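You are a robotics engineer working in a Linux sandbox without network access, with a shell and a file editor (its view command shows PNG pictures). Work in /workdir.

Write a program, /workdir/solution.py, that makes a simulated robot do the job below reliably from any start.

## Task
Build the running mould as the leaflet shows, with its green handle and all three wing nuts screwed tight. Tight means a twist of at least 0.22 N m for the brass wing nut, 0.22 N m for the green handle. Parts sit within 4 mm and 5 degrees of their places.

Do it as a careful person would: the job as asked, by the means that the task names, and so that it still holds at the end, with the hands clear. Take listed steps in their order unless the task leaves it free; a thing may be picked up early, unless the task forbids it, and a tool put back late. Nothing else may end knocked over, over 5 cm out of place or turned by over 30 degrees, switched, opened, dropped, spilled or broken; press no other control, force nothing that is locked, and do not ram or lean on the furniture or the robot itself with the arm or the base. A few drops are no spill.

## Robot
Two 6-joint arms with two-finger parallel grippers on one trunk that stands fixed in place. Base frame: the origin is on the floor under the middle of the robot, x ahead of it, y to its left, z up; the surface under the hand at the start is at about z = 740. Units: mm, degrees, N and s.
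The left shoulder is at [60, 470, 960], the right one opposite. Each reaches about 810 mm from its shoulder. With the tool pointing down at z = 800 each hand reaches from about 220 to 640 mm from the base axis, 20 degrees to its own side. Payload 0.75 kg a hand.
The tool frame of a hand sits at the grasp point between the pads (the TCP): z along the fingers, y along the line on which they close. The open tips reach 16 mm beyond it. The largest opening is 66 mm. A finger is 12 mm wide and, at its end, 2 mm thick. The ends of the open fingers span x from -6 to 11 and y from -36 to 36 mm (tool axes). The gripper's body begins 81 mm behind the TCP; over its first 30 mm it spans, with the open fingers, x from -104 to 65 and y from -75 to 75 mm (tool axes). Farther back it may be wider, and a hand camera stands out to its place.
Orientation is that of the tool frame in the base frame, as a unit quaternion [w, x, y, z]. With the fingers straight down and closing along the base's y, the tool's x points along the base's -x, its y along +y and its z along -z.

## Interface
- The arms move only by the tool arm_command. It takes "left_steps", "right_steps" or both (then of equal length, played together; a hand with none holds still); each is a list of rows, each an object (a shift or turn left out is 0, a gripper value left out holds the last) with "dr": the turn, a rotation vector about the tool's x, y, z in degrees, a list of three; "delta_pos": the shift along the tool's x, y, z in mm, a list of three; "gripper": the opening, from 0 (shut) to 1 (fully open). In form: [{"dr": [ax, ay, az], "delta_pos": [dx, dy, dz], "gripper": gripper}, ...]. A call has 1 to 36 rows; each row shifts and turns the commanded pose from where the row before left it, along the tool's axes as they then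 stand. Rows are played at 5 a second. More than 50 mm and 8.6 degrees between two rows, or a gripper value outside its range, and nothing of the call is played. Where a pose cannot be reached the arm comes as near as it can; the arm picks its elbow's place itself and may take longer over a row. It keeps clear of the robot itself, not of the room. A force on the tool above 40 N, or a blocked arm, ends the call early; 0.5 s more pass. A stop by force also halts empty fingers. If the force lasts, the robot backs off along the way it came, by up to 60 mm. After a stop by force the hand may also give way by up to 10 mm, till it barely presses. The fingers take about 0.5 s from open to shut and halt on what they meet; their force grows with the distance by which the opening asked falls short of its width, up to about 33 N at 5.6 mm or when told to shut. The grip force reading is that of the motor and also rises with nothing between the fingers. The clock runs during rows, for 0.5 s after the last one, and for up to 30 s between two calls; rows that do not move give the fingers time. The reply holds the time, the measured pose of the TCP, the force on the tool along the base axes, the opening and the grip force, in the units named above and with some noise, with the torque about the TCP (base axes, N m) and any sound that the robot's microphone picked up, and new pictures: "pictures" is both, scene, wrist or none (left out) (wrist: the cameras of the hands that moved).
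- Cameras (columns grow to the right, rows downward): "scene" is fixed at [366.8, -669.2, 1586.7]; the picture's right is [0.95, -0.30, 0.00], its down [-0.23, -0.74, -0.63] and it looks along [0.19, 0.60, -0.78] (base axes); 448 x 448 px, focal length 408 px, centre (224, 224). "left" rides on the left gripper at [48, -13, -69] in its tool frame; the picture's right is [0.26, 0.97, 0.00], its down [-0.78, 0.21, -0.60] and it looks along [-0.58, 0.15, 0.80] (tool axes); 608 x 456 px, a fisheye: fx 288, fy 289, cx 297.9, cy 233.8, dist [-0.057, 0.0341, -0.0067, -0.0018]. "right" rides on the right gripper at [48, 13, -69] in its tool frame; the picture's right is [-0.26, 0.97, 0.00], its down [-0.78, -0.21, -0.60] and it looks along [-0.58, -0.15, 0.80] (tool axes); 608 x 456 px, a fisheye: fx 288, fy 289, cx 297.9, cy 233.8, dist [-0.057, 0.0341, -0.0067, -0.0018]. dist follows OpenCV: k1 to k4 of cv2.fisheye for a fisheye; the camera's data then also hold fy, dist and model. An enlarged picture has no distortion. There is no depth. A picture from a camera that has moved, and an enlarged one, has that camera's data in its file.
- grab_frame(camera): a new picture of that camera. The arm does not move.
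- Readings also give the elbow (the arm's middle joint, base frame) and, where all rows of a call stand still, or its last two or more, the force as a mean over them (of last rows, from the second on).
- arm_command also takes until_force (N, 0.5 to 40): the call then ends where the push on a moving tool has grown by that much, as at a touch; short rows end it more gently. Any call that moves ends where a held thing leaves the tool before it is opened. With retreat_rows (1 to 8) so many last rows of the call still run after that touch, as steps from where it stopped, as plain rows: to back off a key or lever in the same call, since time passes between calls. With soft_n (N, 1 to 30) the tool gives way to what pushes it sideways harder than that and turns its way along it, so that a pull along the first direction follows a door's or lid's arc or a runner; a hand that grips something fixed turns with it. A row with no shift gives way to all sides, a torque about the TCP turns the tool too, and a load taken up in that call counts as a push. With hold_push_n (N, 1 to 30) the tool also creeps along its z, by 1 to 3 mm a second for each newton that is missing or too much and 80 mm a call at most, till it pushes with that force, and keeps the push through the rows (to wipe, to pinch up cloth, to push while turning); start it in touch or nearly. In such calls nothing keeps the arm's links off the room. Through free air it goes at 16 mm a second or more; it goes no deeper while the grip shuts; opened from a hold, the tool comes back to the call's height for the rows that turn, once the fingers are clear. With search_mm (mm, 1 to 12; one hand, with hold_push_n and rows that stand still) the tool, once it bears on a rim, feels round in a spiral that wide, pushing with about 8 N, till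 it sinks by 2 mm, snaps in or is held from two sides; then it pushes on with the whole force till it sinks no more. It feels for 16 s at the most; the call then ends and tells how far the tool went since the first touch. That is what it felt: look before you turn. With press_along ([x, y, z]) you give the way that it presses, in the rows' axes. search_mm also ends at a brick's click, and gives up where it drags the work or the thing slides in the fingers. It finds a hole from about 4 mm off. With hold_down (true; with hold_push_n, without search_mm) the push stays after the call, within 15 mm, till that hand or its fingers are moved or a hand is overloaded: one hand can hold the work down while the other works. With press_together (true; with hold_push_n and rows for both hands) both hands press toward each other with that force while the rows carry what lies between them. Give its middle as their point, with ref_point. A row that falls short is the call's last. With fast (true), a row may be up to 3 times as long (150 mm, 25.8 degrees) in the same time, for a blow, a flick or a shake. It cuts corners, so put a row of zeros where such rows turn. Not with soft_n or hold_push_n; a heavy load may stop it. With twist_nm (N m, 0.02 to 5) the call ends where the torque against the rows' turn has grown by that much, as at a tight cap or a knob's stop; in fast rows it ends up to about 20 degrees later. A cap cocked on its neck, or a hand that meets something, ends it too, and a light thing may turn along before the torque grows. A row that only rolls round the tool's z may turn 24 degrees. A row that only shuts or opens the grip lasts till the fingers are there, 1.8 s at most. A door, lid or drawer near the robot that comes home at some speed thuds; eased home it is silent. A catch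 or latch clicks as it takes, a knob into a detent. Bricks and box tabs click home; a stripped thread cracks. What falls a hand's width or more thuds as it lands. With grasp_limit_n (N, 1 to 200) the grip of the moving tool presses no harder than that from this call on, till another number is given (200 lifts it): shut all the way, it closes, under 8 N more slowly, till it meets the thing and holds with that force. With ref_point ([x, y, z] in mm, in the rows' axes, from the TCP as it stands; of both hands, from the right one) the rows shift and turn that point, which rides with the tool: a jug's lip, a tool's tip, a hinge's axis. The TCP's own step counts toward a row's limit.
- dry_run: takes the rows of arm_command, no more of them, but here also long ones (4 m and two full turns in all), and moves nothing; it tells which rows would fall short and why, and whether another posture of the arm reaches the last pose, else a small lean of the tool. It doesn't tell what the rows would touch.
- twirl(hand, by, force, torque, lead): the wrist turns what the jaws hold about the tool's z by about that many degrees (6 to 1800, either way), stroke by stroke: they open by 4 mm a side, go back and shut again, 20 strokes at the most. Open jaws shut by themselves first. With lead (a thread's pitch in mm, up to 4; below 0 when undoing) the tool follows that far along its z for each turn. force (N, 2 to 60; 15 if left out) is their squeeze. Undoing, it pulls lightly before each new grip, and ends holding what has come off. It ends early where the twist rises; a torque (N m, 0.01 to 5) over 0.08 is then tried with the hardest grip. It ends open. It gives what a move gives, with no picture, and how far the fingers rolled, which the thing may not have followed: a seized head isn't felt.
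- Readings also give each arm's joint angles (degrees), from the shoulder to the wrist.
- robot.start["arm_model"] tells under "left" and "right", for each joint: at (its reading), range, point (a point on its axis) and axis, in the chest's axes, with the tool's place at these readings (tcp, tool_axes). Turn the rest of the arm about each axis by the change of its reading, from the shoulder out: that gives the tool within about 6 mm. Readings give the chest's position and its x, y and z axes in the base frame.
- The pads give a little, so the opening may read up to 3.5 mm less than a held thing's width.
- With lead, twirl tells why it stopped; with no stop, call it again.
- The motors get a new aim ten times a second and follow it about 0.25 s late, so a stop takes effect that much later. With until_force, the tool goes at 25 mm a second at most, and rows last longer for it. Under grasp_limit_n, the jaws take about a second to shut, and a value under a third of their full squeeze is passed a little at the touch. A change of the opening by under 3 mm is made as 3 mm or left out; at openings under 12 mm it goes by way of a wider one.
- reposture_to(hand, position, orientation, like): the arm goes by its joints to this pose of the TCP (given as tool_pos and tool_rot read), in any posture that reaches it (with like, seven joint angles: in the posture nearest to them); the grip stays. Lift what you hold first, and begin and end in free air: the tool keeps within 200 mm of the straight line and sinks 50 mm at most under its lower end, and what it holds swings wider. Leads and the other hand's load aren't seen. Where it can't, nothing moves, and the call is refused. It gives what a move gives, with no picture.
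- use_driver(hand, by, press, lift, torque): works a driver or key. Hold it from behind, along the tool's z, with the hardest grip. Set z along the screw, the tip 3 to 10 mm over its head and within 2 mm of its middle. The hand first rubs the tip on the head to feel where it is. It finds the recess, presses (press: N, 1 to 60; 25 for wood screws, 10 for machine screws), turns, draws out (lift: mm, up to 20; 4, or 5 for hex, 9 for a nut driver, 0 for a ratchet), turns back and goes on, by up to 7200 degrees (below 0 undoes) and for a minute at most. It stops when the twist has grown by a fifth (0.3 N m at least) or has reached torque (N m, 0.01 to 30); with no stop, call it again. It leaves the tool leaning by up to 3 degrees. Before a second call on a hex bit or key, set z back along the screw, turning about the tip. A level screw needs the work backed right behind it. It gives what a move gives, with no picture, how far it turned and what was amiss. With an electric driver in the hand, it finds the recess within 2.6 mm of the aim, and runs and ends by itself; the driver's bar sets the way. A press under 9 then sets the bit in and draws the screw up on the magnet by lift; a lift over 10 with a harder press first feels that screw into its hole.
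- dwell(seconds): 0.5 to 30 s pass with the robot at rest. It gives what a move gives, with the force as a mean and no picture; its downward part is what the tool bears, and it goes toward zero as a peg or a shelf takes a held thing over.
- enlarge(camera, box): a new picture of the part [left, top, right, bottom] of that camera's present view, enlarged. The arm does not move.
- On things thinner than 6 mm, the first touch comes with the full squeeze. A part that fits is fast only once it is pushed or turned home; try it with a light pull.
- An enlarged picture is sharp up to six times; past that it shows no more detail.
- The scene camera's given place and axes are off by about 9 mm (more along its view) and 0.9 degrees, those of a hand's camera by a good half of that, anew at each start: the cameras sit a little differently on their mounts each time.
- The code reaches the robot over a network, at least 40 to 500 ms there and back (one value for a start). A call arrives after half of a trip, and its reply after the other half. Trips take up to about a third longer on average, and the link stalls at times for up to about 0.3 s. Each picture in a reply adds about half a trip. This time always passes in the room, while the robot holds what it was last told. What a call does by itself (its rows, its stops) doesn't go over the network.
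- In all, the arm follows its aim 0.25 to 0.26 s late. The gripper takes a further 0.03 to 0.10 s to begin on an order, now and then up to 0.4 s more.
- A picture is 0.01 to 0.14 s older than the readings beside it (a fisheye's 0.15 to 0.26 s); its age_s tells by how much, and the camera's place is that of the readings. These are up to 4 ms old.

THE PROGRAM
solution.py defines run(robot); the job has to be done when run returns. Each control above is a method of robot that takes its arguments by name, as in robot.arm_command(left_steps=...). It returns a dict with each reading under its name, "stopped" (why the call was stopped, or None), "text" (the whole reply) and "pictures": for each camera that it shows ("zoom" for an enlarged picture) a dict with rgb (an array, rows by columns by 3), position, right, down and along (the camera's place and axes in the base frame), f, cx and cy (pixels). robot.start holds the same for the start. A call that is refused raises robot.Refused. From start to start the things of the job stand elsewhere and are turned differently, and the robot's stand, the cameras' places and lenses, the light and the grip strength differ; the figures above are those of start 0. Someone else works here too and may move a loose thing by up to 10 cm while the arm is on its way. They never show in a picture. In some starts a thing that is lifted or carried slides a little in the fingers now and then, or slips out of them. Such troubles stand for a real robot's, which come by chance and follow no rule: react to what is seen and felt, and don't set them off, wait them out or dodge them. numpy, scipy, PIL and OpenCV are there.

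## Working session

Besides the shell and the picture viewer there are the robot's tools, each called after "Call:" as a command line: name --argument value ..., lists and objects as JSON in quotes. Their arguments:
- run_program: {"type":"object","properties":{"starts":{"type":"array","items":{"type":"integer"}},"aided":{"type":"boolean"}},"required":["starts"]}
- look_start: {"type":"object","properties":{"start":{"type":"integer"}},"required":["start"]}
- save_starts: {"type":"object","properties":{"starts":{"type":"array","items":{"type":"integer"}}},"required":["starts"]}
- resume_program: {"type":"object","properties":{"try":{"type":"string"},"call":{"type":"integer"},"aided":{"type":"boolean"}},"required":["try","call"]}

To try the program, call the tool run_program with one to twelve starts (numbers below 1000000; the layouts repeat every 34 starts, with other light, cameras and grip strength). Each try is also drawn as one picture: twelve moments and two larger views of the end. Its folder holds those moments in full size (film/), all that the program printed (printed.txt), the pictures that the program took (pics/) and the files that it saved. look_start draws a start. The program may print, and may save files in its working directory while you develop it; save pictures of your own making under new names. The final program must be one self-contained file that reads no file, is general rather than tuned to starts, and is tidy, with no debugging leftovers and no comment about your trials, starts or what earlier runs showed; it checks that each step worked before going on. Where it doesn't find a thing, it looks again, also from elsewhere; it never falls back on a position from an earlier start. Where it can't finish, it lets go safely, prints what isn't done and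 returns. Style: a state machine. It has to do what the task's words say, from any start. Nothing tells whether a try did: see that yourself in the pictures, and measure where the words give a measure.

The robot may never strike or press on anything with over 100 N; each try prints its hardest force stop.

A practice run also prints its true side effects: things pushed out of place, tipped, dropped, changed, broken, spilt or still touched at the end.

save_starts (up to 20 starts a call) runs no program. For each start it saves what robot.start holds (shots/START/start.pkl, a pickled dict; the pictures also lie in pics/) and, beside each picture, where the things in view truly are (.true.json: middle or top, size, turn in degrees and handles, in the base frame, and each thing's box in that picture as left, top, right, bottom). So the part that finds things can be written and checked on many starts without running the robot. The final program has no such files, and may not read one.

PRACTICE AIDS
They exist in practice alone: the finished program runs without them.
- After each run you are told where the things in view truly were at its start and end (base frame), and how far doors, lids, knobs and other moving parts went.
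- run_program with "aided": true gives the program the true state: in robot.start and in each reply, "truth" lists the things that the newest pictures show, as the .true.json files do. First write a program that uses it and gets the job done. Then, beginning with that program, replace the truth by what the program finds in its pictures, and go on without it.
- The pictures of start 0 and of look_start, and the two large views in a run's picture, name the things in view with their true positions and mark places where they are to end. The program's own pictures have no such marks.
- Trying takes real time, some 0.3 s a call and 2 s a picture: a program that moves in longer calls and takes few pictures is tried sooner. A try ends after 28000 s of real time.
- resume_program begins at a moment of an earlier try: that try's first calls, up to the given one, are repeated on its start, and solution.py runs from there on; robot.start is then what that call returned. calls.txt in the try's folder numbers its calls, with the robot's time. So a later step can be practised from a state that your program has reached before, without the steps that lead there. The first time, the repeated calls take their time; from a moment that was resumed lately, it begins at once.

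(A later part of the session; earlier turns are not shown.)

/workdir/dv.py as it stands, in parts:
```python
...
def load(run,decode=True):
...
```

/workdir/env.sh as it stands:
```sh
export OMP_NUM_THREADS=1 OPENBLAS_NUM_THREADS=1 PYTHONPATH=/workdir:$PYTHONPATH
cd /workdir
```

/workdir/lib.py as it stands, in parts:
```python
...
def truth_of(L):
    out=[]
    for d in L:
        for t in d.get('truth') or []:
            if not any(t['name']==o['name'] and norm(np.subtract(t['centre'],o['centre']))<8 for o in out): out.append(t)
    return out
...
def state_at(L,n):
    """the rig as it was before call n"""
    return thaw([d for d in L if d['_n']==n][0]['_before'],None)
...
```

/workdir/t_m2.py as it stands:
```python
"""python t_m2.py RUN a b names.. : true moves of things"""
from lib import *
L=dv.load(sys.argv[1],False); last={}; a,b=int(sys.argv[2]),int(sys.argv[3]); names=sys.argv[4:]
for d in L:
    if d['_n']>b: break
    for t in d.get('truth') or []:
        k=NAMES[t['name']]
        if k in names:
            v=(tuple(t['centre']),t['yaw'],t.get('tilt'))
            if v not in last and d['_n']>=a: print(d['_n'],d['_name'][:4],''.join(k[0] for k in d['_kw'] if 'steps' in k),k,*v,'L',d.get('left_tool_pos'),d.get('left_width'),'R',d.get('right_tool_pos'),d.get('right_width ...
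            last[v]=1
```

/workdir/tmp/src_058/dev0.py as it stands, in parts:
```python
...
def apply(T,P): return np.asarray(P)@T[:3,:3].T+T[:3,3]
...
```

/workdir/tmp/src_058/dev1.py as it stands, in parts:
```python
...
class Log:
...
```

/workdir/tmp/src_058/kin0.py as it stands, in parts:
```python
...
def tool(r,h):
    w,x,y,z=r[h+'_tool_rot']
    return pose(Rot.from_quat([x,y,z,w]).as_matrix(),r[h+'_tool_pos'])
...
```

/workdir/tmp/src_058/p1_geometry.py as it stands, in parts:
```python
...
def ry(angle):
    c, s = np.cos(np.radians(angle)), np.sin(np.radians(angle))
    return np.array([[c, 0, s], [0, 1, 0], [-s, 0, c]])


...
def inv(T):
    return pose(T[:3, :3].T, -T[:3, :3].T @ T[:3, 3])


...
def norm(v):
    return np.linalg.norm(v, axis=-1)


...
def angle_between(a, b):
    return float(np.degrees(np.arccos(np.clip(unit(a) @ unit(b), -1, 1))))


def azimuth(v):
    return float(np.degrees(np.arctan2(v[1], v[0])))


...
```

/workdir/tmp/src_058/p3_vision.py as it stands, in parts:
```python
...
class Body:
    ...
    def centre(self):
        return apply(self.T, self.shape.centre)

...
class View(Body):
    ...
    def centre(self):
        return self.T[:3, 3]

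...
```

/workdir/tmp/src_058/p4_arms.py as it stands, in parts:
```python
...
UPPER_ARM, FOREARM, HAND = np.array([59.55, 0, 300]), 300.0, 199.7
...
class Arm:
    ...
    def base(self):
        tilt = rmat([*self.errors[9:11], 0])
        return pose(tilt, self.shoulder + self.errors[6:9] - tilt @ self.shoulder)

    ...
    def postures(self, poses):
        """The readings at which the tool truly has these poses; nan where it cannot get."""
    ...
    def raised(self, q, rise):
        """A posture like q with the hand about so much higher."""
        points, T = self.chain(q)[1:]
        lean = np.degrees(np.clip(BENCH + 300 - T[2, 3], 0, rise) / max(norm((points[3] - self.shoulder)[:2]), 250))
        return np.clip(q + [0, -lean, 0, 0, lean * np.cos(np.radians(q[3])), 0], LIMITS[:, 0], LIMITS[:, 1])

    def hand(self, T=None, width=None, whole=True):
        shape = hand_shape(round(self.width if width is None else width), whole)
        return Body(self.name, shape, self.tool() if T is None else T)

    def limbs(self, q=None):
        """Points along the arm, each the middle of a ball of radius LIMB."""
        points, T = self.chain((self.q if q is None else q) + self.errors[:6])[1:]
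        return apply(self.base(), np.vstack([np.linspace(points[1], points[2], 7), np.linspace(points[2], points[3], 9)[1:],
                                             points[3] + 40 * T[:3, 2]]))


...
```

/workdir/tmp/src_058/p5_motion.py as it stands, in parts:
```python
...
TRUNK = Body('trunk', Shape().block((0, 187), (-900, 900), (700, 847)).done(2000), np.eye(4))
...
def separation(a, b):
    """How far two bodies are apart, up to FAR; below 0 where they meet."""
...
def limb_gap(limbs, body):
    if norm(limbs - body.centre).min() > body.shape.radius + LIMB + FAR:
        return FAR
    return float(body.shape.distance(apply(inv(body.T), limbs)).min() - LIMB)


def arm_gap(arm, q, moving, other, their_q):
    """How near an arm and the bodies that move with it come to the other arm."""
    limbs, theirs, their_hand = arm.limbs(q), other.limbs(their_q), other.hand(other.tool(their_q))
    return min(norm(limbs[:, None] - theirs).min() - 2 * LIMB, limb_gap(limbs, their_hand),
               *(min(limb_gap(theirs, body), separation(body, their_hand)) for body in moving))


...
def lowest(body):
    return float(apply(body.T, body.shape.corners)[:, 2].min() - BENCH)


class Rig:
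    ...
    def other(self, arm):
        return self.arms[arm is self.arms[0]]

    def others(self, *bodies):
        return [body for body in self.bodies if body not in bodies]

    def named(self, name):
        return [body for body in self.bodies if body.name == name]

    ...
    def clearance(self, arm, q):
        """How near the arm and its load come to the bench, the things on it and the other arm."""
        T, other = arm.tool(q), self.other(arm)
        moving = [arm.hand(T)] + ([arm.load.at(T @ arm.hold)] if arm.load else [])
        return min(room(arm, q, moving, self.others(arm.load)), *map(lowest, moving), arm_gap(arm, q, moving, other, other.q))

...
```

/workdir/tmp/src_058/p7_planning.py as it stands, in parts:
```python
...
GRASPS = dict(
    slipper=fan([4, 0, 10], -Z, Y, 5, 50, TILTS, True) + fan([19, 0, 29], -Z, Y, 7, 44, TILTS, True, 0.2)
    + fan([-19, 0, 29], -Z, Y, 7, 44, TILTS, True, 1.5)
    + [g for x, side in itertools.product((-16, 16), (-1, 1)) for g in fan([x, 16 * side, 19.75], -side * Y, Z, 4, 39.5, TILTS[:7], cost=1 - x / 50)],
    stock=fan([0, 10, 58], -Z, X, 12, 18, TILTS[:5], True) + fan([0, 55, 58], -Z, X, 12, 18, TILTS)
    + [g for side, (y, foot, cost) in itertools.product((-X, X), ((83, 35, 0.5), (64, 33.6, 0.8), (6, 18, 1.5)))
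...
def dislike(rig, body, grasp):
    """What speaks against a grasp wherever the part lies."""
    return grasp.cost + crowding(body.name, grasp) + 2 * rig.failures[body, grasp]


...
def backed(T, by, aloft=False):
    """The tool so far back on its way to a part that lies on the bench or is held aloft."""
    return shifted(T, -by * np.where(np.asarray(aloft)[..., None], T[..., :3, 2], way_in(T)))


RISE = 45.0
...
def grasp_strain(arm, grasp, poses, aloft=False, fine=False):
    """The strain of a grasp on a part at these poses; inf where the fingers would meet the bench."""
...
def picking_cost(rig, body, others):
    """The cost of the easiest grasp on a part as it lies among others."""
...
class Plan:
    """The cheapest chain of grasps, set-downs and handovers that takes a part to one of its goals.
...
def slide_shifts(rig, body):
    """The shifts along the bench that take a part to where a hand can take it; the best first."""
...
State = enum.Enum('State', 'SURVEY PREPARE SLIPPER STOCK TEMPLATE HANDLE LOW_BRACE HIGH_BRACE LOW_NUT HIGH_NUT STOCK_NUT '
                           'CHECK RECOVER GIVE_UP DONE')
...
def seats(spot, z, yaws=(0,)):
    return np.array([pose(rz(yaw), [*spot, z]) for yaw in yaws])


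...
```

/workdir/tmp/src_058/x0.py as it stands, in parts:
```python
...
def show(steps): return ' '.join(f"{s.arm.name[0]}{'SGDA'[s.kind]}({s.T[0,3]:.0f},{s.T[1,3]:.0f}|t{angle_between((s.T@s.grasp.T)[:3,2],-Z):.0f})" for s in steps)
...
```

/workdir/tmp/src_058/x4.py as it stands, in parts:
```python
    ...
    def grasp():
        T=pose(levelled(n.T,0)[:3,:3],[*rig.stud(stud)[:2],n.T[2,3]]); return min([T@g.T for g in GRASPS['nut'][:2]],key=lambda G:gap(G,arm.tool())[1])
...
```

```bash
. /workdir/env.sh; cd /workdir; cat src/p4*.py | head -190; cat > t_r.py <<'E'
from lib import *
run,n=sys.argv[1],int(sys.argv[2])
L=dv.load(run); rig=state_at(L,n); rig.robot=Log.__new__(Log)
for b in rig.bodies: print(b.name,b.centre.round(),bool(b.base))
for a in rig.arms: print(a.name,a.q,a.tool()[:3,3],a.load and a.load.name,a.width)
E
timeout 300 python t_r.py 058_start47 1290
```

```text
# ---------------------------------------------------------------- arms

LIMITS = np.array([[-170, 170], [-100, 70], [4, 172], [-172, 172], [5, 124], [-172, 172]], float)
FRICTION, LOAD_FRICTION = np.array([0.26, 0.13, 0.13, 0.08, 0.07, 0.29]), 0.48
SOFTNESS = np.array([0, 0.107, 0.099, 0.4, 0.29, 0])
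MASSES = dict(slipper=0.22, stock=0.12, template=0.1, brace=0.04, nut=0.015, handle=0.02)
ERROR_SIZES = np.array([2.5] * 6 + [1.5, 1.5, 3, 0.5, 0.5] + [5] * 3 + [0.5] * 3)
UPPER_ARM, FOREARM, HAND = np.array([59.55, 0, 300]), 300.0, 199.7
OPEN, TIP, PAD_X, OUTREACH = 66.0, 16.0, 3.0, 70.0


def picture_pose(picture):
    axes = np.array([picture['right'], picture['down'], picture['along']]).T
    return pose(Rotation.from_matrix(axes).as_matrix(), picture['position'])


class Arm:
    """An arm's readings, what it was told, and the errors that lie between its readings and the room."""

    def __init__(self, name, start):
        self.name, self.side = name, 1 if name == 'right' else -1
        self.shoulder = np.array([60.0, -470 * self.side, 960])
        self.errors = np.zeros(len(ERROR_SIZES))
        self.picture = start['pictures'][name]
        self.mount = inv(self.reported(start)) @ picture_pose(self.picture)
        self.read(start)
        self.opening, self.adrift, self.observed, self.push = OPEN, True, False, 0.0
        self.load = self.hold = self.grasp = self.sureness = self.illusion = None
        self.told(self.aim_for(self.q))

    def reported(self, reply):
        w, x, y, z = reply[self.name + '_tool_rot']
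        return pose(Rotation.from_quat([x, y, z, w]).as_matrix(), reply[self.name + '_tool_pos'])

    def read(self, reply):
        self.q = self.fused(np.delete(np.array(reply[self.name + '_joint angles'], float), 2), self.reported(reply))
        self.width, self.twist = reply[self.name + '_width'], reply[self.name + '_wrist_torque'][2]

    def fused(self, q, T):
        """Joint angles that agree best with these angles and this reported pose."""
        axes, points, reached = self.chain(q)
        J = np.vstack([np.radians(np.cross(axes, reached[:3, 3] - points)).T, axes.T])
        miss = np.r_[T[:3, 3] - reached[:3, 3], rvec(T[:3, :3] @ reached[:3, :3].T)]
        weight = np.repeat([0.1, 0.035], 3) ** -2.0
        return q + np.linalg.solve(J.T @ (J * weight[:, None]) + np.eye(6) / 0.03 ** 2, J.T @ (weight * miss))

    def chain(self, q):
        """The joints' axes, a point on each, and the tool's pose, as the robot reckons them."""
        waist = rz(self.side * q[0])
        elbow = self.shoulder + waist @ ry(q[1]) @ UPPER_ARM
        forearm = waist @ ry(q[1] + q[2])
        wrist = elbow + forearm[:, 2] * FOREARM
        rolled = forearm @ rz(self.side * q[3])
        R = rolled @ ry(q[4]) @ rz(self.side * q[5])
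        axes = [self.side * Z, waist[:, 1], waist[:, 1], self.side * forearm[:, 2], rolled[:, 1], self.side * R[:, 2]]
        return np.array(axes), np.array([self.shoulder] * 2 + [elbow] + [wrist] * 3), pose(R, wrist + R[:, 2] * HAND)

    def aim_for(self, q, way=0):
        """The aim that brings the soft joints to a posture against weight and friction, each moving this way."""
        axes, points, T = self.chain(q)
        weights = [(0.81, points[2], 2), (1.09, points[3], 3), (0.95, apply(T, [-27, 0, -80]), 6),
                   (-self.push / 9.81, apply(T, TIP * Z), 6)]
        if self.load:
            weights.append((MASSES[self.load.name], apply(T @ self.hold, self.load.shape.centre), 6))
        sag = SOFTNESS * sum(mass * (np.cross(place - points, 9.81e-3 * Z) * axes).sum(1) * (np.arange(6) < joints)
                             for mass, place, joints in weights)
        return q + sag + way * (FRICTION + LOAD_FRICTION * np.abs(sag))

    def told(self, aim):
        self.aim, self.sent = aim, self.chain(aim)[2]

    def row(self, aim):
        """The row that takes the arm's aim there; what the robot rounds off is made up in the next."""
        step = inv(self.sent) @ self.chain(aim)[2]
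        moving = np.r_[[(aim != self.aim)[:5].any()] * 5, (aim != self.aim).any()]
        shift, turn = np.split(np.r_[step[:3, 3].round(1), rvec(step).round(2)] * moving, 2)
        self.aim, self.sent = aim, self.sent @ pose(rmat(turn), shift)
        return dict(delta_pos=shift.tolist(), dr=turn.tolist(), gripper=self.opening / OPEN)

    def carry(self, body, hold):
        """Takes a body to sit in the fingers at this pose in the tool frame."""
        self.load, self.hold, self.grasp, body.T = body, hold, self.grasp.at(inv(hold)), self.tool() @ hold

    def base(self):
        tilt = rmat([*self.errors[9:11], 0])
        return pose(tilt, self.shoulder + self.errors[6:9] - tilt @ self.shoulder)

    def tool(self, q=None):
        """Where the tool truly is at these readings."""
        return self.base() @ self.chain((self.q if q is None else q) + self.errors[:6])[2]

    def eye(self):
        """The camera's true pose in the tool frame."""
        return pose(rmat(self.errors[14:]), self.errors[11:14]) @ self.mount

    def camera(self, q=None):
        return self.tool(q) @ self.eye()

    def postures(self, poses):
        """The readings at which the tool truly has these poses; nan where it cannot get."""
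        poses = inv(self.base()) @ poses
        wrist = poses[..., :3, 3] - HAND * poses[..., :3, 2] - self.shoulder
        waist, out, upper = np.arctan2(wrist[..., 1], wrist[..., 0]), norm(wrist[..., :2]), norm(UPPER_ARM)
        cosine = (norm(wrist) ** 2 - upper ** 2 - FOREARM ** 2) / (2 * upper * FOREARM)
        bend = np.arccos(np.where((np.abs(cosine) <= 1) & (out > OUTREACH), cosine, np.nan))
        lean = np.arctan2(out, wrist[..., 2]) - np.arctan2(FOREARM * np.sin(bend), upper + FOREARM * np.cos(bend))
        cw, sw, cp, sp = np.cos(waist), np.sin(waist), np.cos(lean + bend), np.sin(lean + bend)
        forearm = np.stack([cw * cp, sw * cp, -sp, -sw, cw, 0 * cw, cw * sp, sw * sp, cp], -1).reshape(cw.shape + (3, 3))
        M, kink = forearm @ poses[..., :3, :3], np.arctan2(UPPER_ARM[0], UPPER_ARM[2])
        q = np.stack([self.side * waist, lean - kink, bend + kink, self.side * np.arctan2(M[..., 1, 2], M[..., 0, 2]),
                      np.arccos(np.clip(M[..., 2, 2], -1, 1)), self.side * np.arctan2(M[..., 2, 1], -M[..., 2, 0])], -1)
        q = (np.degrees(q) - self.errors[:6] + 180) % 360 - 180
        return np.where(((q > LIMITS[:, 0]) & (q < LIMITS[:, 1])).all(-1)[..., None], q, np.nan)

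    def spared(self, goal):
        """A posture with the tool at the goal's place that spares the shoulder a small move, in which it would jerk."""
        stuck = self.q[1] - goal[1]
        if abs(stuck) > 0.5:
            return goal
        axes, points, T = self.chain(goal)
        J = np.vstack([np.radians(np.cross(axes, T[:3, 3] - points)).T, 1.2 * axes.T])
        return goal + np.insert(np.linalg.lstsq(np.delete(J, 1, 1), -stuck * J[:, 1], rcond=None)[0], 1, stuck)

    def effort(self, a, b):
        """How many rows at full speed lie between two postures."""
        poses = [self.chain(q)[2] for q in np.linspace(a, b, 4)]
        return 3 * max(max(np.array(gap(A, B)) / [43, 7.4]) for A, B in zip(poses, poses[1:]))

    def bridge(self, a, b):
        """The aims that lead from aim a to aim b in steps that a row can take."""
        if (a[:5] == b[:5]).all():
            short = abs(a[5] - b[5]) < 23
        else:
            short = (np.array(gap(self.chain(a)[2], self.chain(b)[2])) < [49, 8.4]).all() and np.abs(a - b).max() < 25
        return [b] if short else self.bridge(a, (a + b) / 2) + self.bridge((a + b) / 2, b)

    def raised(self, q, rise):
        """A posture like q with the hand about so much higher."""
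        points, T = self.chain(q)[1:]
        lean = np.degrees(np.clip(BENCH + 300 - T[2, 3], 0, rise) / max(norm((points[3] - self.shoulder)[:2]), 250))
        return np.clip(q + [0, -lean, 0, 0, lean * np.cos(np.radians(q[3])), 0], LIMITS[:, 0], LIMITS[:, 1])

    def hand(self, T=None, width=None, whole=True):
        shape = hand_shape(round(self.width if width is None else width), whole)
        return Body(self.name, shape, self.tool() if T is None else T)

    def limbs(self, q=None):
        """Points along the arm, each the middle of a ball of radius LIMB."""
        points, T = self.chain((self.q if q is None else q) + self.errors[:6])[1:]
        return apply(self.base(), np.vstack([np.linspace(points[1], points[2], 7), np.linspace(points[2], points[3], 9)[1:],
                                             points[3] + 40 * T[:3, 2]]))


LIMB = 42.0


# ---------------------------------------------------------------- calibration on the bench's texture

MAP_STEP, MAP_CORNER, MAP_SIZE = 1.25, np.array([150.0, -800.0]), (600, 1280)


def disc(size):
    return cv2.getStructuringElement(cv2.MORPH_ELLIPSE, (size, size))


def bench_pixels(view):
    """The picture's log brightness, and where it shows the bare bench."""
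    red, green, blue = np.moveaxis(np.log(cv2.GaussianBlur(view.rgb.astype(np.float32), (0, 0), 0.8) + 4), 2, 0)
    teal, cool = (green + blue) / 2 - red, blue - green
    core = (teal > 0.3) & (green > 3.55) & (cool > -0.2)
    if core.sum() < 500:
        return red, np.zeros_like(core)
    usual_teal, usual_cool = np.median(teal[core]), np.median(cool[core])
    core = (teal > 0.4 * usual_teal) & (green > 3.55) & (cool > usual_cool - 0.25)
    bench = cv2.morphologyEx(cv2.morphologyEx(core.astype(np.uint8), cv2.MORPH_OPEN, disc(3)), cv2.MORPH_CLOSE, disc(11))
    other = ((teal < -0.1) | (cool < usual_cool - 0.35) | (green < 3.4)).astype(np.uint8)
    return red, cv2.erode(bench & ~cv2.morphologyEx(other, cv2.MORPH_OPEN, disc(2)), disc(7)) > 0


def bench_map(view):
    """The bench's fine texture as this view shows it from above, and where it shows it."""
    cells = (np.moveaxis(np.mgrid[:MAP_SIZE[0]:4, :MAP_SIZE[1]:4], 0, 2) + 1.5) * MAP_STEP + MAP_CORNER
    points = np.insert(cells, 2, BENCH, 2)
    blur = norm(points - view.centre) ** 2 / (view.centre[2] - BENCH) / view.focal[0]
    coarse = np.dstack([view.project(points), blur]).astype(np.float32)
    fine = cv2.resize(coarse, MAP_SIZE[::-1], interpolation=cv2.INTER_LINEAR)
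    brightness, bench = bench_pixels(view)
    shown = cv2.remap(bench.astype(np.float32), fine[..., :2].copy(), None, cv2.INTER_NEAREST) * (fine[..., 2] < 3.2)
    texture = sample(np.ascontiguousarray(brightness), fine[..., :2]) * shown
    near, wide = (cv2.GaussianBlur(texture, (0, 0), s) / (cv2.GaussianBlur(shown, (0, 0), s) + 1e-4) for s in (1, 7))
leaflet [ 765. -153.  874.] False
stock [364.  81. 791.] True
slipper [300.  73. 791.] False
brace [376.  27. 830.] True
brace [363. 136. 818.] True
template [376.  82. 777.] True
rest [548. 295. 781.] False
handle [308.  74. 834.] True
nut [313. -36. 846.] True
nut [287. 182. 833.] True
nut [ 340. -201.  750.] False
left [-30.11 -34.79 119.58  -0.03  90.19  -0.29] [ 219.27  569.35 1070.15] None 57.7
right [-29.82 -34.98 119.92   0.02  90.09   0.05] [ 230.42 -565.66 1068.58] None 58.4
```

```bash
. /workdir/env.sh; cd /workdir; cat > t_r.py <<'E'
from lib import *
run,n=sys.argv[1],int(sys.argv[2])
L=dv.load(run); rig=state_at(L,n); rig.robot=Log.__new__(Log)
body=[b for b in rig.named('nut') if not b.base][0]
steps=Plan(rig,body,rig.seats(State.STOCK_NUT)).steps
print(show(steps))
s=steps[0]; arm=s.arm
goal=arm.postures(backed(s.T@s.grasp.T,RISE)); print(goal, arm.q)
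print(rig.clearance(arm,arm.q),rig.clearance(arm,goal))
for rise in (0,50,100,170):
    via=[arm.raised(arm.q, rise), arm.raised(goal, rise)] if rise else []
    path=[arm.q]+via+[goal]
    st=np.vstack([np.linspace(a,b,8)[1:] for a,b in zip(path,path[1:])])
    print(rise,[round(rig.clearance(arm,q)) for q in st])
    print('   out',[round((ry(q[1]) @ (UPPER_ARM + ry(q[2]) @ Z * FOREARM))[0]) for q in st])
    print('   z',[round(arm.tool(q)[2,3]) for q in st])
    print('   x',[round(arm.tool(q)[0,3]) for q in st])
    T=[arm.tool(q) for q in st]
    print('   trunk',[round(separation(arm.hand(t),TRUNK)) for t in T])
    print('   limbs',[round(min(limb_gap(arm.limbs(q),b) for b in rig.bodies)) for q in st])
    print('   other',[round(arm_gap(arm,q,[arm.hand(t)],rig.other(arm),rig.other(arm).q)) for q,t in zip(st,T)])
E
timeout 300 python t_r.py 058_start47 1290
```

```text
lS(340,-201|t44) lD(540,440|t45) lD(540,440|t0) lG(439,90|t0)
[68.68 63.17 43.32 -8.77 28.64 16.38] [-30.11 -34.79 119.58  -0.03  90.19  -0.29]
40.0 15.423591613769531
0 [40, 40, 40, 40, 40, 40, 15]
   out [249, 324, 396, 462, 517, 558, 582]
   z [1077, 1068, 1043, 1002, 948, 883, 811]
   x [327, 434, 519, 562, 547, 470, 337]
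   trunk [40, 40, 40, 40, 40, 40, 36]
   limbs [40, 40, 40, 40, 40, 40, 40]
   other [40, 40, 40, 40, 40, 40, 40]
50 [40, 40, 40, 40, 40, 40, 40, 40, 40, 40, 40, 40, 40, 30, 27, 23, 18, 15, 12, 14, 15]
   out [176, 176, 176, 176, 176, 176, 176, 245, 316, 386, 450, 506, 550, 580, 581, 581, 582, 582, 582, 582, 582]
   z [1070, 1070, 1070, 1070, 1070, 1070, 1070, 1080, 1076, 1057, 1024, 979, 924, 861, 854, 847, 839, 832, 825, 818, 811]
   x [219, 219, 219, 219, 219, 219, 219, 323, 427, 510, 552, 539, 467, 339, 339, 339, 339, 338, 338, 338, 337]
   trunk [40, 40, 40, 40, 40, 40, 40, 40, 40, 40, 40, 40, 40, 40, 40, 40, 39, 38, 36, 36, 36]
   limbs [40, 40, 40, 40, 40, 40, 40, 40, 40, 40, 40, 40, 40, 40, 40, 40, 40, 40, 40, 40, 40]
   other [40, 40, 40, 40, 40, 40, 40, 40, 40, 40, 40, 40, 40, 40, 40, 40, 40, 40, 40, 40, 40]
100 [40, 40, 40, 40, 40, 40, 40, 40, 40, 40, 40, 40, 40, 40, 40, 40, 33, 27, 18, 12, 15]
   out [176, 176, 176, 176, 176, 176, 176, 241, 308, 375, 438, 494, 540, 574, 576, 578, 580, 581, 582, 582, 582]
   z [1070, 1070, 1070, 1070, 1070, 1070, 1070, 1083, 1084, 1071, 1046, 1010, 964, 911, 897, 883, 868, 854, 839, 825, 811]
   x [219, 219, 219, 219, 219, 219, 219, 319, 419, 499, 541, 531, 462, 339, 340, 340, 339, 339, 339, 338, 337]
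   trunk [40, 40, 40, 40, 40, 40, 40, 40, 40, 40, 40, 40, 40, 40, 40, 40, 40, 40, 39, 36, 36]
   limbs [40, 40, 40, 40, 40, 40, 40, 40, 40, 40, 40, 40, 40, 40, 40, 40, 40, 40, 40, 40, 40]
   other [40, 40, 40, 40, 40, 40, 40, 40, 40, 40, 40, 40, 40, 40, 40, 40, 40, 40, 40, 40, 40]
170 [40, 40, 40, 40, 40, 40, 40, 40, 40, 40, 40, 40, 40, 40, 40, 40, 40, 40, 30, 15, 15]
   out [176, 176, 176, 176, 176, 176, 176, 236, 297, 359, 419, 473, 520, 558, 565, 570, 575, 578, 580, 582, 582]
   z [1070, 1070, 1070, 1070, 1070, 1070, 1070, 1087, 1094, 1090, 1076, 1052, 1020, 980, 956, 932, 908, 884, 860, 835, 811]
   x [219, 219, 219, 219, 219, 219, 219, 314, 408, 484, 524, 516, 453, 337, 338, 339, 339, 340, 339, 339, 337]
   trunk [40, 40, 40, 40, 40, 40, 40, 40, 40, 40, 40, 40, 40, 40, 40, 40, 40, 40, 40, 38, 36]
   limbs [40, 40, 40, 40, 40, 40, 40, 40, 40, 40, 40, 40, 40, 40, 40, 40, 40, 40, 40, 40, 40]
   other [40, 40, 40, 40, 40, 40, 40, 40, 40, 40, 40, 40, 40, 40, 40, 40, 40, 40, 40, 40, 40]
```

```bash
. /workdir/env.sh; cd /workdir; grep -n "Setback\|Stuck\|Lost\|Stopped\|doubt\|site \|slide\|== " runs/058_start38/trace.txt | cut -c1-200 | head -50; timeout 300 python t_m2.py 058_start38 0 1700 nut 2>&1 | tail -30
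```

```text
1:[0] == SURVEY cpu 0 wall 0
4:[72] == PREPARE cpu 54 wall 403
9:[72] site [400.  80.] 40.00 (364.97909332124266, 38.86967884008774)
18:[98] == SLIPPER cpu 123 wall 796
26:[127] slide template left [46.19 19.13  0.  ] 3.08 False
28:[132] Lost set_slipper:2751>make_room:2734>slide:2101>confirm:1875 : the template is not where it was
29:[132] == RECOVER cpu 132 wall 881
30:[210] == SLIPPER cpu 134 wall 1001
31:[210] == STOCK cpu 161 wall 1042
118:[346] Setback put_on:2758>lower:2313 : the stock does not go home
119:[346] == RECOVER cpu 166 wall 1256
122:[428] == SLIPPER cpu 169 wall 1380
123:[428] == STOCK cpu 198 wall 1418
177:[518] == TEMPLATE cpu 201 wall 1558
277:[753] == HANDLE cpu 215 wall 1938
395:[1003] Setback screw_on:2767>clamp:2776>wrench:2602>release:2509>lean:1980>posture:949 : the left arm cannot reach [399.  81. 844.]
396:[1003] == RECOVER cpu 227 wall 2492
397:[1004] Setback recover:2842>free_hands:2804>back_off:1964>line:956>posture:949 : the left arm cannot reach [399.  81. 864.]
398:[1004] == RECOVER cpu 228 wall 2495
399:[1078] == HANDLE cpu 229 wall 2619
450:[1182] == LOW_BRACE cpu 233 wall 2822
498:[1283] == HIGH_BRACE cpu 239 wall 2980
501:[1288] Lost put_on:2757>bring:2136>pick:2019>confirm:1875 : the brace is not where it was
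502:[1288] == RECOVER cpu 240 wall 2989
505:[1366] doubt brace 0.00 0.82 [88.53  3.16 -0.05  0.05 -0.01 -0.14]
506:[1366] == HIGH_BRACE cpu 245 wall 3115
555:[1479] == LOW_NUT cpu 254 wall 3331
629:[1667] == HIGH_NUT cpu 262 wall 3792
631:[1667] Stuck screw_on:2764>start_thread:2428>present:2390>bring:2129>slide:2096 : there is no free way to move the nut
632:[1667] == RECOVER cpu 268 wall 3798
636:[1746] == HIGH_NUT cpu 272 wall 3931
638:[1746] Stuck screw_on:2764>start_thread:2428>present:2390>bring:2129>slide:2096 : there is no free way to move the nut
639:[1746] == RECOVER cpu 279 wall 3938
643:[1825] == HIGH_NUT cpu 282 wall 4064
645:[1825] Stuck screw_on:2764>start_thread:2428>present:2390>bring:2129>slide:2096 : there is no free way to move the nut
646:[1825] == RECOVER cpu 289 wall 4071
650:[1903] == HIGH_NUT cpu 293 wall 4194
652:[1903] Stuck screw_on:2764>start_thread:2428>present:2390>bring:2129>slide:2096 : there is no free way to move the nut
653:[1903] == GIVE_UP cpu 300 wall 4201
1525 arm_ r nut (321.0, -3.0, 844.0) 130.0 0 L [226.7, 566.4, 1068.9] 40.8 R [324.4, -7.8, 853.3] 39.5
1527 arm_ r nut (321.0, -1.0, 846.0) 130.0 0 L [226.7, 566.4, 1068.9] 40.8 R [324.4, -5.9, 855.5] 39.5
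1530 arm_ r nut (322.0, -1.0, 844.0) 130.0 1 L [226.7, 566.4, 1068.9] 40.8 R [324.8, -5.2, 853.6] 39.5
1533 arm_ r nut (322.0, -2.0, 843.0) 130.0 0 L [226.7, 566.4, 1068.9] 40.8 R [324.3, -6.9, 852.0] 39.5
1536 arm_ r nut (321.0, -1.0, 840.0) 130.0 0 L [226.7, 566.4, 1068.9] 40.8 R [324.1, -6.0, 849.0] 39.5
1542 arm_ r nut (321.0, -1.0, 839.0) 130.0 0 L [226.7, 566.4, 1068.9] 40.8 R [324.3, -5.9, 848.5] 39.2
1545 arm_ r nut (321.0, -1.0, 839.0) -109.0 0 L [226.7, 566.4, 1068.9] 40.8 R [325.2, -6.0, 846.2] 39.0
1546 arm_ r nut (321.0, -1.0, 838.0) 171.0 0 L [226.7, 566.4, 1068.9] 40.8 R [324.6, -6.5, 846.0] 38.8
1547 arm_ r nut (321.0, -2.0, 838.0) 171.0 0 L [226.7, 566.4, 1068.9] 40.8 R [324.4, -7.0, 846.2] 38.8
1555 arm_ r nut (321.0, -2.0, 838.0) 170.0 0 L [226.7, 566.4, 1068.9] 40.8 R [324.8, -5.5, 848.7] 39.5
1557 arm_ r nut (321.0, -2.0, 838.0) -15.0 0 L [226.7, 566.4, 1068.9] 40.8 R [324.7, -6.9, 848.0] 39.5
1567 arm_ r nut (321.0, -2.0, 837.0) 166.0 0 L [226.7, 566.4, 1068.9] 40.8 R [324.8, -7.4, 844.8] 38.8
1568 arm_ r nut (321.0, -3.0, 837.0) 166.0 0 L [226.7, 566.4, 1068.9] 40.8 R [324.4, -8.2, 844.7] 38.8
1574 arm_ r nut (321.0, -3.0, 837.0) 167.0 0 L [226.7, 566.4, 1068.9] 40.8 R [325.0, -6.8, 845.3] 39.0
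1575 arm_ r nut (321.0, -3.0, 836.0) -13.0 0 L [226.7, 566.4, 1068.9] 40.8 R [324.7, -8.2, 844.0] 38.8
1576 arm_ r nut (321.0, -3.0, 837.0) -13.0 0 L [226.7, 566.4, 1068.9] 40.8 R [324.6, -8.3, 844.0] 38.8
1585 arm_ r nut (322.0, -4.0, 837.0) -13.0 0 L [226.7, 566.4, 1068.9] 40.8 R [325.5, -7.0, 846.0] 39.5
1586 arm_ r nut (322.0, -4.0, 836.0) -13.0 0 L [226.7, 566.4, 1068.9] 40.8 R [325.5, -7.1, 845.9] 39.5
1587 arm_ r nut (322.0, -4.0, 836.0) 166.0 0 L [226.7, 566.4, 1068.9] 40.8 R [325.0, -8.2, 844.9] 39.5
1599 arm_ r nut (322.0, -4.0, 835.0) -14.0 0 L [226.7, 566.4, 1068.9] 40.8 R [325.2, -8.7, 845.8] 39.5
1608 arm_ r nut (322.0, -4.0, 834.0) 166.0 0 L [226.7, 566.4, 1068.9] 40.8 R [325.6, -8.3, 844.7] 39.5
1609 arm_ r nut (322.0, -4.0, 835.0) 166.0 0 L [226.7, 566.4, 1068.9] 40.8 R [325.2, -8.8, 844.8] 39.5
1619 arm_ r nut (322.0, -4.0, 834.0) -14.0 0 L [226.7, 566.4, 1068.9] 40.8 R [325.3, -9.1, 843.9] 39.5
1629 arm_ r nut (321.0, -4.0, 834.0) -14.0 0 L [226.7, 566.4, 1068.9] 40.8 R [324.9, -7.7, 843.5] 39.5
1631 arm_ r nut (321.0, -4.0, 834.0) -69.0 0 L [226.7, 566.4, 1068.9] 40.8 R [325.3, -8.1, 843.1] 39.5
1657 arm_ r nut (320.0, -4.0, 834.0) -78.0 0 L [400.1, 170.2, 848.1] 0.0 R [325.6, -7.1, 842.7] 22.2
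1658 arm_ r nut (320.0, -4.0, 834.0) -81.0 0 L [400.1, 170.2, 848.1] 0.0 R [325.6, -7.2, 842.6] 22.5
1659 arm_ r nut (320.0, -4.0, 834.0) -85.0 0 L [400.1, 170.2, 848.1] 0.0 R [325.6, -7.2, 842.6] 22.5
1660 arm_ r nut (320.0, -4.0, 834.0) -89.0 0 L [400.2, 170.2, 848.1] 0.0 R [325.6, -7.3, 842.6] 22.5
1661 arm_ r nut (320.0, -4.0, 834.0) -93.0 0 L [400.2, 170.2, 848.1] 0.0 R [325.6, -7.3, 842.6] 22.5
```

```bash
. /workdir/env.sh; cd /workdir; grep -n -B4 "no free way\|cannot reach" runs/058_start48/trace.txt runs/058_start55/trace.txt runs/058_start38/trace.txt | cut -c1-250; grep -c . runs/0[45]*/trace.txt | wc -l;  cat runs/049_*/trace.txt runs/054_*/trace.txt runs/058_*/trace.txt | grep "Setback\|Stuck\|Lost\|Stopped" | sed 's/^\[[0-9]*\] //; s/:[0-9]*//g' | cut -c1-190 | sort | uniq -c | sort -rn
```

```text
runs/058_start48/trace.txt-47-[175] slid [ 0.75 -0.44 -0.85]
runs/058_start48/trace.txt-48-[183] nut rS(455,-236|t44) rD(460,-240|t45)
runs/058_start48/trace.txt-49-[189] confirm nut 0.79 [ 0.09 -0.17  0.02 -0.52 -2.21  0.08]
runs/058_start48/trace.txt-50-[189] nut rS(455,-236|t46) rD(460,-240|t45)
runs/058_start48/trace.txt:51:[190] Setback set_slipper:2751>make_room:2740>put_aside:2743>bring:2136>pick:2018>reach:1943>go:1013>route:1007 : no free way for the right arm
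--
runs/058_start55/trace.txt-95-[254] confirm template 0.69 [-0.16  0.42 -1.23  0.89 -0.78 -0.13]
runs/058_start55/trace.txt-96-[259] confirm template 0.66 [ 0.14  0.1   0.44 -0.54  0.27  0.02]
runs/058_start55/trace.txt-97-[264] inspect template 0.60 [ 5.8   4.32  0.57  0.46 -1.15  4.51] 40.30 [0. 0. 0.]
runs/058_start55/trace.txt-98-[264] template lA(454,110|t46) rA(454,110|t59) rG(324,-82|t15)
runs/058_start55/trace.txt:99:[264] Setback put_on:2757>bring:2140>hand_over:2074>reach:1943>go:1013>route:1007 : no free way for the left arm
--
runs/058_start55/trace.txt-457-[1145] feed [ 1.6 -3.5  0.4] tip 12.2
runs/058_start55/trace.txt-458-[1148] inspect nut 0.79 [-0.08  0.07  0.09 -0.46 -0.14 -0.11] 38.60 [0. 0. 0.]
runs/058_start55/trace.txt-459-[1148] track 0.76 291 [-0.44 -0.16 -0.01  0.04] stock yaw 0.35
runs/058_start55/trace.txt-460-[1148] nut rG(279,-178|t16)
runs/058_start55/trace.txt:461:[1148] Setback screw_on:2764>start_thread:2428>present:2391>reach:1943>posture:949 : the right arm cannot reach [ 279. -180.  891.]
--
runs/058_start38/trace.txt-391-[1002] twist -131.32 -0.10 34.00
runs/058_start38/trace.txt-392-[1003] twist -153.23 -0.12 34.00
runs/058_start38/trace.txt-393-[1003] walked [-0.16  0.21]
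runs/058_start38/trace.txt-394-[1003] stroke 19.61 -153.23 -0.12 34.00
runs/058_start38/trace.txt:395:[1003] Setback screw_on:2767>clamp:2776>wrench:2602>release:2509>lean:1980>posture:949 : the left arm cannot reach [399.  81. 844.]
runs/058_start38/trace.txt-396-[1003] == RECOVER cpu 227 wall 2492
runs/058_start38/trace.txt:397:[1004] Setback recover:2842>free_hands:2804>back_off:1964>line:956>posture:949 : the left arm cannot reach [399.  81. 864.]
--
runs/058_start38/trace.txt-627-[1664] track 0.76 596 [-0.53  0.09  0.06 -0.26] stock yaw 0.71
runs/058_start38/trace.txt-628-[1664] sight nut 0.78 height -7.21 yaw -135.39
runs/058_start38/trace.txt-629-[1667] == HIGH_NUT cpu 262 wall 3792
runs/058_start38/trace.txt-630-[1667] nut 
runs/058_start38/trace.txt:631:[1667] Stuck screw_on:2764>start_thread:2428>present:2390>bring:2129>slide:2096 : there is no free way to move the nut
--
runs/058_start38/trace.txt-634-[1746] in place? 0.21 [ 0.63 -0.18  2.18]
runs/058_start38/trace.txt-635-[1746] draw away None
runs/058_start38/trace.txt-636-[1746] == HIGH_NUT cpu 272 wall 3931
runs/058_start38/trace.txt-637-[1746] nut 
runs/058_start38/trace.txt:638:[1746] Stuck screw_on:2764>start_thread:2428>present:2390>bring:2129>slide:2096 : there is no free way to move the nut
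--
runs/058_start38/trace.txt-641-[1825] in place? 0.21 [-1.17 -0.3   3.32]
runs/058_start38/trace.txt-642-[1825] draw away None
runs/058_start38/trace.txt-643-[1825] == HIGH_NUT cpu 282 wall 4064
runs/058_start38/trace.txt-644-[1825] nut 
runs/058_start38/trace.txt:645:[1825] Stuck screw_on:2764>start_thread:2428>present:2390>bring:2129>slide:2096 : there is no free way to move the nut
--
runs/058_start38/trace.txt-648-[1903] in place? 0.18 [-0.47  0.27  1.82]
runs/058_start38/trace.txt-649-[1903] draw away None
runs/058_start38/trace.txt-650-[1903] == HIGH_NUT cpu 293 wall 4194
runs/058_start38/trace.txt-651-[1903] nut 
runs/058_start38/trace.txt:652:[1903] Stuck screw_on:2764>start_thread:2428>present:2390>bring:2129>slide:2096 : there is no free way to move the nut
64
      7 Stuck screw_on>start_thread>present>bring>slide  there is no free way to move the nut
      6 Lost screw_on>start_thread>present>bring>pick>confirm  the nut is not where it was
      5 Lost screw_on>start_thread>present>bring>pick>withdraw>line>follow>play  the nut has slipped out of the fingers
      4 Setback screw_on>start_thread>present>bring>pick>reach>go>route  no free way for the left arm
      4 Setback screw_on>clamp>tighten  the handle does not get tight
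      3 Stuck set_slipper>make_room>put_aside>bring  there is no free way to move the template
      3 Lost screw_on>start_thread>present>bring>put>reach>go>follow>play  the nut has slipped out of the fingers
      3 Lost screw_on>start_thread>present>bring>pick>withdraw>line>follow>play  the handle has slipped out of the fingers
      3 Lost put_on>bring>pick>withdraw>line>follow>play  the brace has slipped out of the fingers
      2 Stuck set_slipper>bring>slide  there is no free way to move the slipper
      2 Lost screw_on>start_thread>present>bring>pick>confirm  the handle is not where it was
      1 Stuck put_on>bring>slide  there is no free way to move the template
      1 Setback set_slipper>make_room>put_aside>bring>pick>reach>go>route  no free way for the right arm
      1 Setback screw_on>start_thread>present>reach>posture  the right arm cannot reach [ 279. -180.  891.]
      1 Setback screw_on>clamp>wrench>release>lean>posture  the left arm cannot reach [399.  81. 844.]
      1 Setback recover>free_hands>back_off>line>posture  the left arm cannot reach [399.  81. 864.]
      1 Setback put_on>lower  the stock does not go home
      1 Setback put_on>lower  the brace does not go home
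      1 Setback put_on>bring>hand_over>reach>go>route  no free way for the left arm
      1 Lost set_slipper>put>reach>go>follow>play  the slipper has slipped out of the fingers
      1 Lost set_slipper>make_room>slide>confirm  the template is not where it was
      1 Lost set_slipper>make_room>put_aside>put>place>line>follow>play  the nut has slipped out of the fingers
      1 Lost set_slipper>make_room>put_aside>bring>pick>withdraw>line>follow>play  the nut has slipped out of the fingers
      1 Lost set_slipper>make_room>put_aside>bring>pick>confirm  the nut is not where it was
      1 Lost set_slipper>bring>pick  the slipper did not hang in the fingers as meant
      1 Lost screw_on>start_thread>present>bring>put>reach>go>follow>play  the handle has slipped out of the fingers
      1 Lost recover  the slipper is nowhere to be seen
      1 Lost put_on>bring>pick>withdraw>line>follow>play  the template has slipped out of the fingers
      1 Lost put_on>bring>pick>confirm  the stock is not where it was
      1 Lost put_on>bring>pick>confirm  the brace is not where it was
      1 Lost put_on>bring>hand_over>reach>go>follow>play  the template has slipped out of the fingers
```

```bash
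. /workdir/env.sh; cd /workdir; sed -n 1,32p runs/058_start38/trace.txt | cut -c1-200; cat > t_r2.py <<'E'
from lib import *
run=sys.argv[1]
L=dv.load(run)
for n in map(int,sys.argv[2:]):
    rig=state_at(L,n); rig.robot=Log.__new__(Log)
    print(n,[(b.name[:4],*b.centre[:2].round().astype(int).tolist(),round(azimuth(b.T[:3,0]))) for b in rig.bodies])
print([(t['name'],np.round(t['centre']).tolist()) for t in truth_of(L[:72]) if 'nut' in t['name']])
print(rig.bench.corners[:,:2].round())
E
timeout 300 python t_r2.py 058_start38 73 99 212 1668
```

```text
[0] == SURVEY cpu 0 wall 0
[72] leaf 0.62 stoc 0.84 slip 0.73 brac 0.85 brac 0.84 temp 0.67 rest 0.78 hand 0.72 nut 0.77 nut 0.72 nut 0.65 []
[72] leaf 0.62 stoc 0.84 slip 0.73 brac 0.85 brac 0.84 temp 0.67 rest 0.78 hand 0.72 nut 0.77 nut 0.72 nut 0.65 []
[72] == PREPARE cpu 54 wall 403
[72] site? [ 340. -120.] -100.00 14.05 36.75
[72] site? [400.  80.] 40.00 15.06 35.33
[72] site? [340. 140.] -80.00 20.05 46.50
[72] site? [ 420. -120.] 140.00 21.41 43.51
[72] site [400.  80.] 40.00 (364.97909332124266, 38.86967884008774)
[72] stock lS(359,206|t0) lD(312,391|t0)
[76] confirm stock 0.78 [ 0.2   0.12  0.   -0.2  -0.   -0.03]
[81] confirm stock 0.66 [ 0.19  0.48 -0.02  0.18 -0.06 -0.02]
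[86] inspect stock 0.53 [ 4.1  -0.25 -4.23 -0.42  1.   -0.41] 17.20 [0. 0. 0.]
[89] inspect stock 0.56 [ 0.02  0.13  0.11 -0.07 -0.11  0.06] 17.20 [ 3.02 -0.   -3.22]
[89] stock lD(312,391|t1)
[92] inspect stock 0.66 [ 5.35  0.03  0.07 -0.04  0.02 -0.05] 17.20 [ 3.02 -0.   -3.22]
[98] confirm stock 0.72 [-0.73 -0.13  0.01  0.04  0.03 -0.41]
[98] == SLIPPER cpu 123 wall 796
[98] slipper rS(529,-261|t30) rG(400,80|t30)
[103] confirm slipper 0.55 [ 0.29  0.56 -0.02  0.02  0.01 -0.01]
[107] confirm slipper 0.50 [ 0.71 -0.39  0.11 -0.06  0.25 -0.03]
[115] inspect slipper 0.51 [-0.51  0.25 -0.3   0.37 -0.21 -0.  ] 43.50 [0. 0. 0.]
[115] slipper rG(400,80|t30)
[118] inspect slipper 0.44 [-0.02  0.05  0.05 -0.08 -0.12 -0.02] 43.50 [0. 0. 0.]
[127] confirm slipper 0.60 [0.12 0.72 0.01 0.01 0.03 0.33]
[127] slide template left [46.19 19.13  0.  ] 3.08 False
[132] confirm template 0.00 [ 0.85  1.17 -3.86 -1.16 -2.83 -1.7 ]
[132] Lost set_slipper:2751>make_room:2734>slide:2101>confirm:1875 : the template is not where it was
[132] == RECOVER cpu 132 wall 881
[210] == SLIPPER cpu 134 wall 1001
[210] == STOCK cpu 161 wall 1042
[210] stock lS(315,395|t0) lG(395,86|t0)
73 [('leaf', 791, -48, -91), ('stoc', 415, 198, -98), ('slip', 529, -262, 1), ('brac', 536, 21, -116), ('brac', 408, -99, -99), ('temp', 555, 414, -113), ('rest', 487, 304, 90), ('hand', 494, -523, -114), ('nut', 447, -344, 164), ('nut', 528, -159, -39), ('nut', 786, -391, -7)]
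99 [('leaf', 791, -48, -91), ('stoc', 340, 440, -30), ('slip', 529, -262, 1), ('brac', 536, 21, -116), ('brac', 408, -99, -99), ('temp', 555, 414, -113), ('rest', 487, 304, 90), ('hand', 494, -523, -114), ('nut', 447, -344, 164), ('nut', 528, -159, -39), ('nut', 786, -391, -7)]
212 [('leaf', 791, -48, -91), ('stoc', 343, 444, -30), ('slip', 400, 80, 40), ('brac', 536, 21, -116), ('brac', 408, -98, -99), ('temp', 555, 414, -113), ('rest', 487, 304, 90), ('hand', 494, -523, -113), ('nut', 447, -344, 164), ('nut', 528, -159, -39), ('nut', 786, -391, -7)]
1668 [('leaf', 792, -48, -91), ('stoc', 358, 121, 43), ('slip', 403, 74, 43), ('brac', 395, 162, 171), ('brac', 314, 88, -85), ('temp', 350, 130, 43), ('rest', 487, 304, 90), ('hand', 397, 80, 159), ('nut', 322, 0, -93), ('nut', 528, -159, -39), ('nut', 786, -391, -7)]
[('brass wing nut', [443.0, -348.0, 748.0]), ('brass wing nut', [782.0, -396.0, 748.0]), ('brass wing nut', [525.0, -163.0, 748.0])]
[[ 899.  432.]
 [ 865.  588.]
 [ 864.  592.]
 [ 860.  596.]
 [ 858.  598.]
 [ 835.  600.]
 [ 691.  601.]
 [ 534.  601.]
 [ 362.  600.]
 [ 291.  599.]
 [ 278.  598.]
 [ 275.  596.]
 [ 272.  594.]
 [ 271.  589.]
 [ 271.  371.]
 [ 275. -188.]
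 [ 278. -461.]
 [ 280. -674.]
 [ 281. -679.]
 [ 289. -689.]
 [ 291. -691.]
 [ 294. -692.]
 [ 344. -694.]
 [ 351. -694.]
 [ 494. -692.]
 [ 708. -690.]
 [ 770. -689.]
 [ 796. -688.]
 [ 806. -682.]
 [ 809. -680.]
 [ 885. -586.]
 [ 886. -581.]
 [ 899. -506.]
 [ 899.  432.]
 [ 865.  588.]
 [ 864.  592.]
 [ 860.  596.]
 [ 858.  598.]
 [ 835.  600.]
 [ 691.  601.]
 [ 534.  601.]
 [ 362.  600.]
 [ 291.  599.]
 [ 278.  598.]
 [ 275.  596.]
 [ 272.  594.]
 [ 271.  589.]
 [ 271.  371.]
 [ 275. -188.]
 [ 278. -461.]
 [ 280. -674.]
 [ 281. -679.]
 [ 289. -689.]
 [ 291. -691.]
 [ 294. -692.]
 [ 344. -694.]
 [ 351. -694.]
 [ 494. -692.]
 [ 708. -690.]
 [ 770. -689.]
 [ 796. -688.]
 [ 806. -682.]
 [ 809. -680.]
 [ 885. -586.]
 [ 886. -581.]
 [ 899. -506.]]
```

```bash
. /workdir/env.sh; cd /workdir; cat > t_r3.py <<'E'
from lib import *
L=dv.load('058_start38')
for n in (212,1668):
  rig=state_at(L,n); rig.robot=Log.__new__(Log)
  body=max(rig.named('nut'),key=lambda b:b.centre[0]); print(body.T)
  arm=rig.arms[1]; print(arm.errors)
  for i,g in enumerate(GRASPS['nut']):
    T=body.T@g.T
    w=norm(apply(inv(arm.base()),T[:3,3]-HAND*T[:3,2])-arm.shoulder)
    h=lowest(arm.hand(T,g.opening))
    if w<625: print(i,g.width,g.cost,'tilt',round(angle_between(T[:3,2],-Z)),'wrist',round(w),'h',round(h,1),arm.postures(T),grasp_strain(arm,g,body.T[None]),dislike(rig,body,g))
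  print(picking_cost(rig,body,rig.others(body)))
  sh=slide_shifts(rig,body); print(sh[:12])
E
timeout 300 python t_r3.py; ls runs | grep "start4$"; grep -n "nut .*(7[5-9]" runs/04[35]_start4/trace.txt | head
```

```text
[[   0.99    0.03   -0.11  787.  ]
 [  -0.12    0.03   -0.99 -381.06]
 [  -0.03    1.      0.03  747.45]
 [   0.      0.      0.      1.  ]]
[ 0.1  -0.42  0.08  1.16 -1.56  5.32 -0.01 -0.92 -0.6   0.11  0.33  2.99  0.03 -1.6  -0.58 -0.28  0.21]
50 9.5 1.82 tilt 42 wrist 598 h 5.5 [nan nan nan nan nan nan] [inf] 1.82
51 9.5 1.82 tilt 42 wrist 601 h 5.5 [nan nan nan nan nan nan] [inf] 1.82
52 9.5 1.86 tilt 50 wrist 581 h -11.9 [  10.71   69.78   44.4   -42.73   23.81 -136.12] [inf] 1.86
53 9.5 1.86 tilt 50 wrist 584 h 5.3 [nan nan nan nan nan nan] [inf] 1.86
64 10 1.69 tilt 36 wrist 619 h 1.8 [nan nan nan nan nan nan] [inf] 1.69
65 10 1.69 tilt 36 wrist 615 h 1.8 [nan nan nan nan nan nan] [inf] 1.69
66 10 1.74 tilt 46 wrist 599 h 1.6 [nan nan nan nan nan nan] [inf] 1.74
67 10 1.74 tilt 46 wrist 596 h -1.9 [nan nan nan nan nan nan] [inf] 1.74
inf
[array([-160.,    0.,    0.]), array([-147.82,   61.23,    0.  ]), array([-147.82,  -61.23,    0.  ]), array([-73.91, -30.61,   0.  ]), array([-80.,   0.,   0.]), array([-73.91,  30.61,   0.  ]), array([-56.57, -56.57,   0.  ]), array([-110.87,  -45.92,    0.  ]), array([-120.,    0.,    0.]), array([-84.85, -84.85,   0.  ]), array([-110.87,   45.92,    0.  ]), array([-84.85,  84.85,   0.  ])]
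[[   0.99    0.04   -0.12  787.24]
 [  -0.12    0.03   -0.99 -381.08]
 [  -0.03    1.      0.04  747.21]
 [   0.      0.      0.      1.  ]]
[ 0.1  -0.42  0.08  1.16 -1.56  5.32 -0.01 -0.92 -0.6   0.11  0.33  2.99  0.03 -1.6  -0.58 -0.28  0.21]
50 9.5 1.82 tilt 42 wrist 599 h 5.3 [nan nan nan nan nan nan] [inf] 1.82
51 9.5 1.82 tilt 42 wrist 603 h 5.3 [nan nan nan nan nan nan] [inf] 1.82
52 9.5 1.86 tilt 50 wrist 582 h -11.5 [nan nan nan nan nan nan] [inf] 1.86
53 9.5 1.86 tilt 50 wrist 585 h 5.0 [nan nan nan nan nan nan] [inf] 1.86
64 10 1.69 tilt 35 wrist 619 h 1.7 [nan nan nan nan nan nan] [inf] 1.69
65 10 1.69 tilt 35 wrist 615 h 1.7 [nan nan nan nan nan nan] [inf] 1.69
66 10 1.74 tilt 45 wrist 599 h 1.4 [nan nan nan nan nan nan] [inf] 1.74
67 10 1.74 tilt 45 wrist 596 h -1.1 [nan nan nan nan nan nan] [inf] 1.74
inf
[array([-160.,    0.,    0.]), array([-147.82,   61.23,    0.  ]), array([-147.82,  -61.23,    0.  ]), array([-73.91, -30.61,   0.  ]), array([-80.,   0.,   0.]), array([-73.91,  30.61,   0.  ]), array([-56.57, -56.57,   0.  ]), array([-110.87,  -45.92,    0.  ]), array([-120.,    0.,    0.]), array([-84.85, -84.85,   0.  ]), array([-110.87,   45.92,    0.  ]), array([-50.,   0.,   0.])]
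017_start4
043_start4
045_start4
runs/045_start4/trace.txt:363:[1172] nut rS(787,-381|t51) rD(380,-170|t52) lD(380,-170|t45) lD(580,440|t45) lD(580,440|t0) lG(489,137|t0)
```

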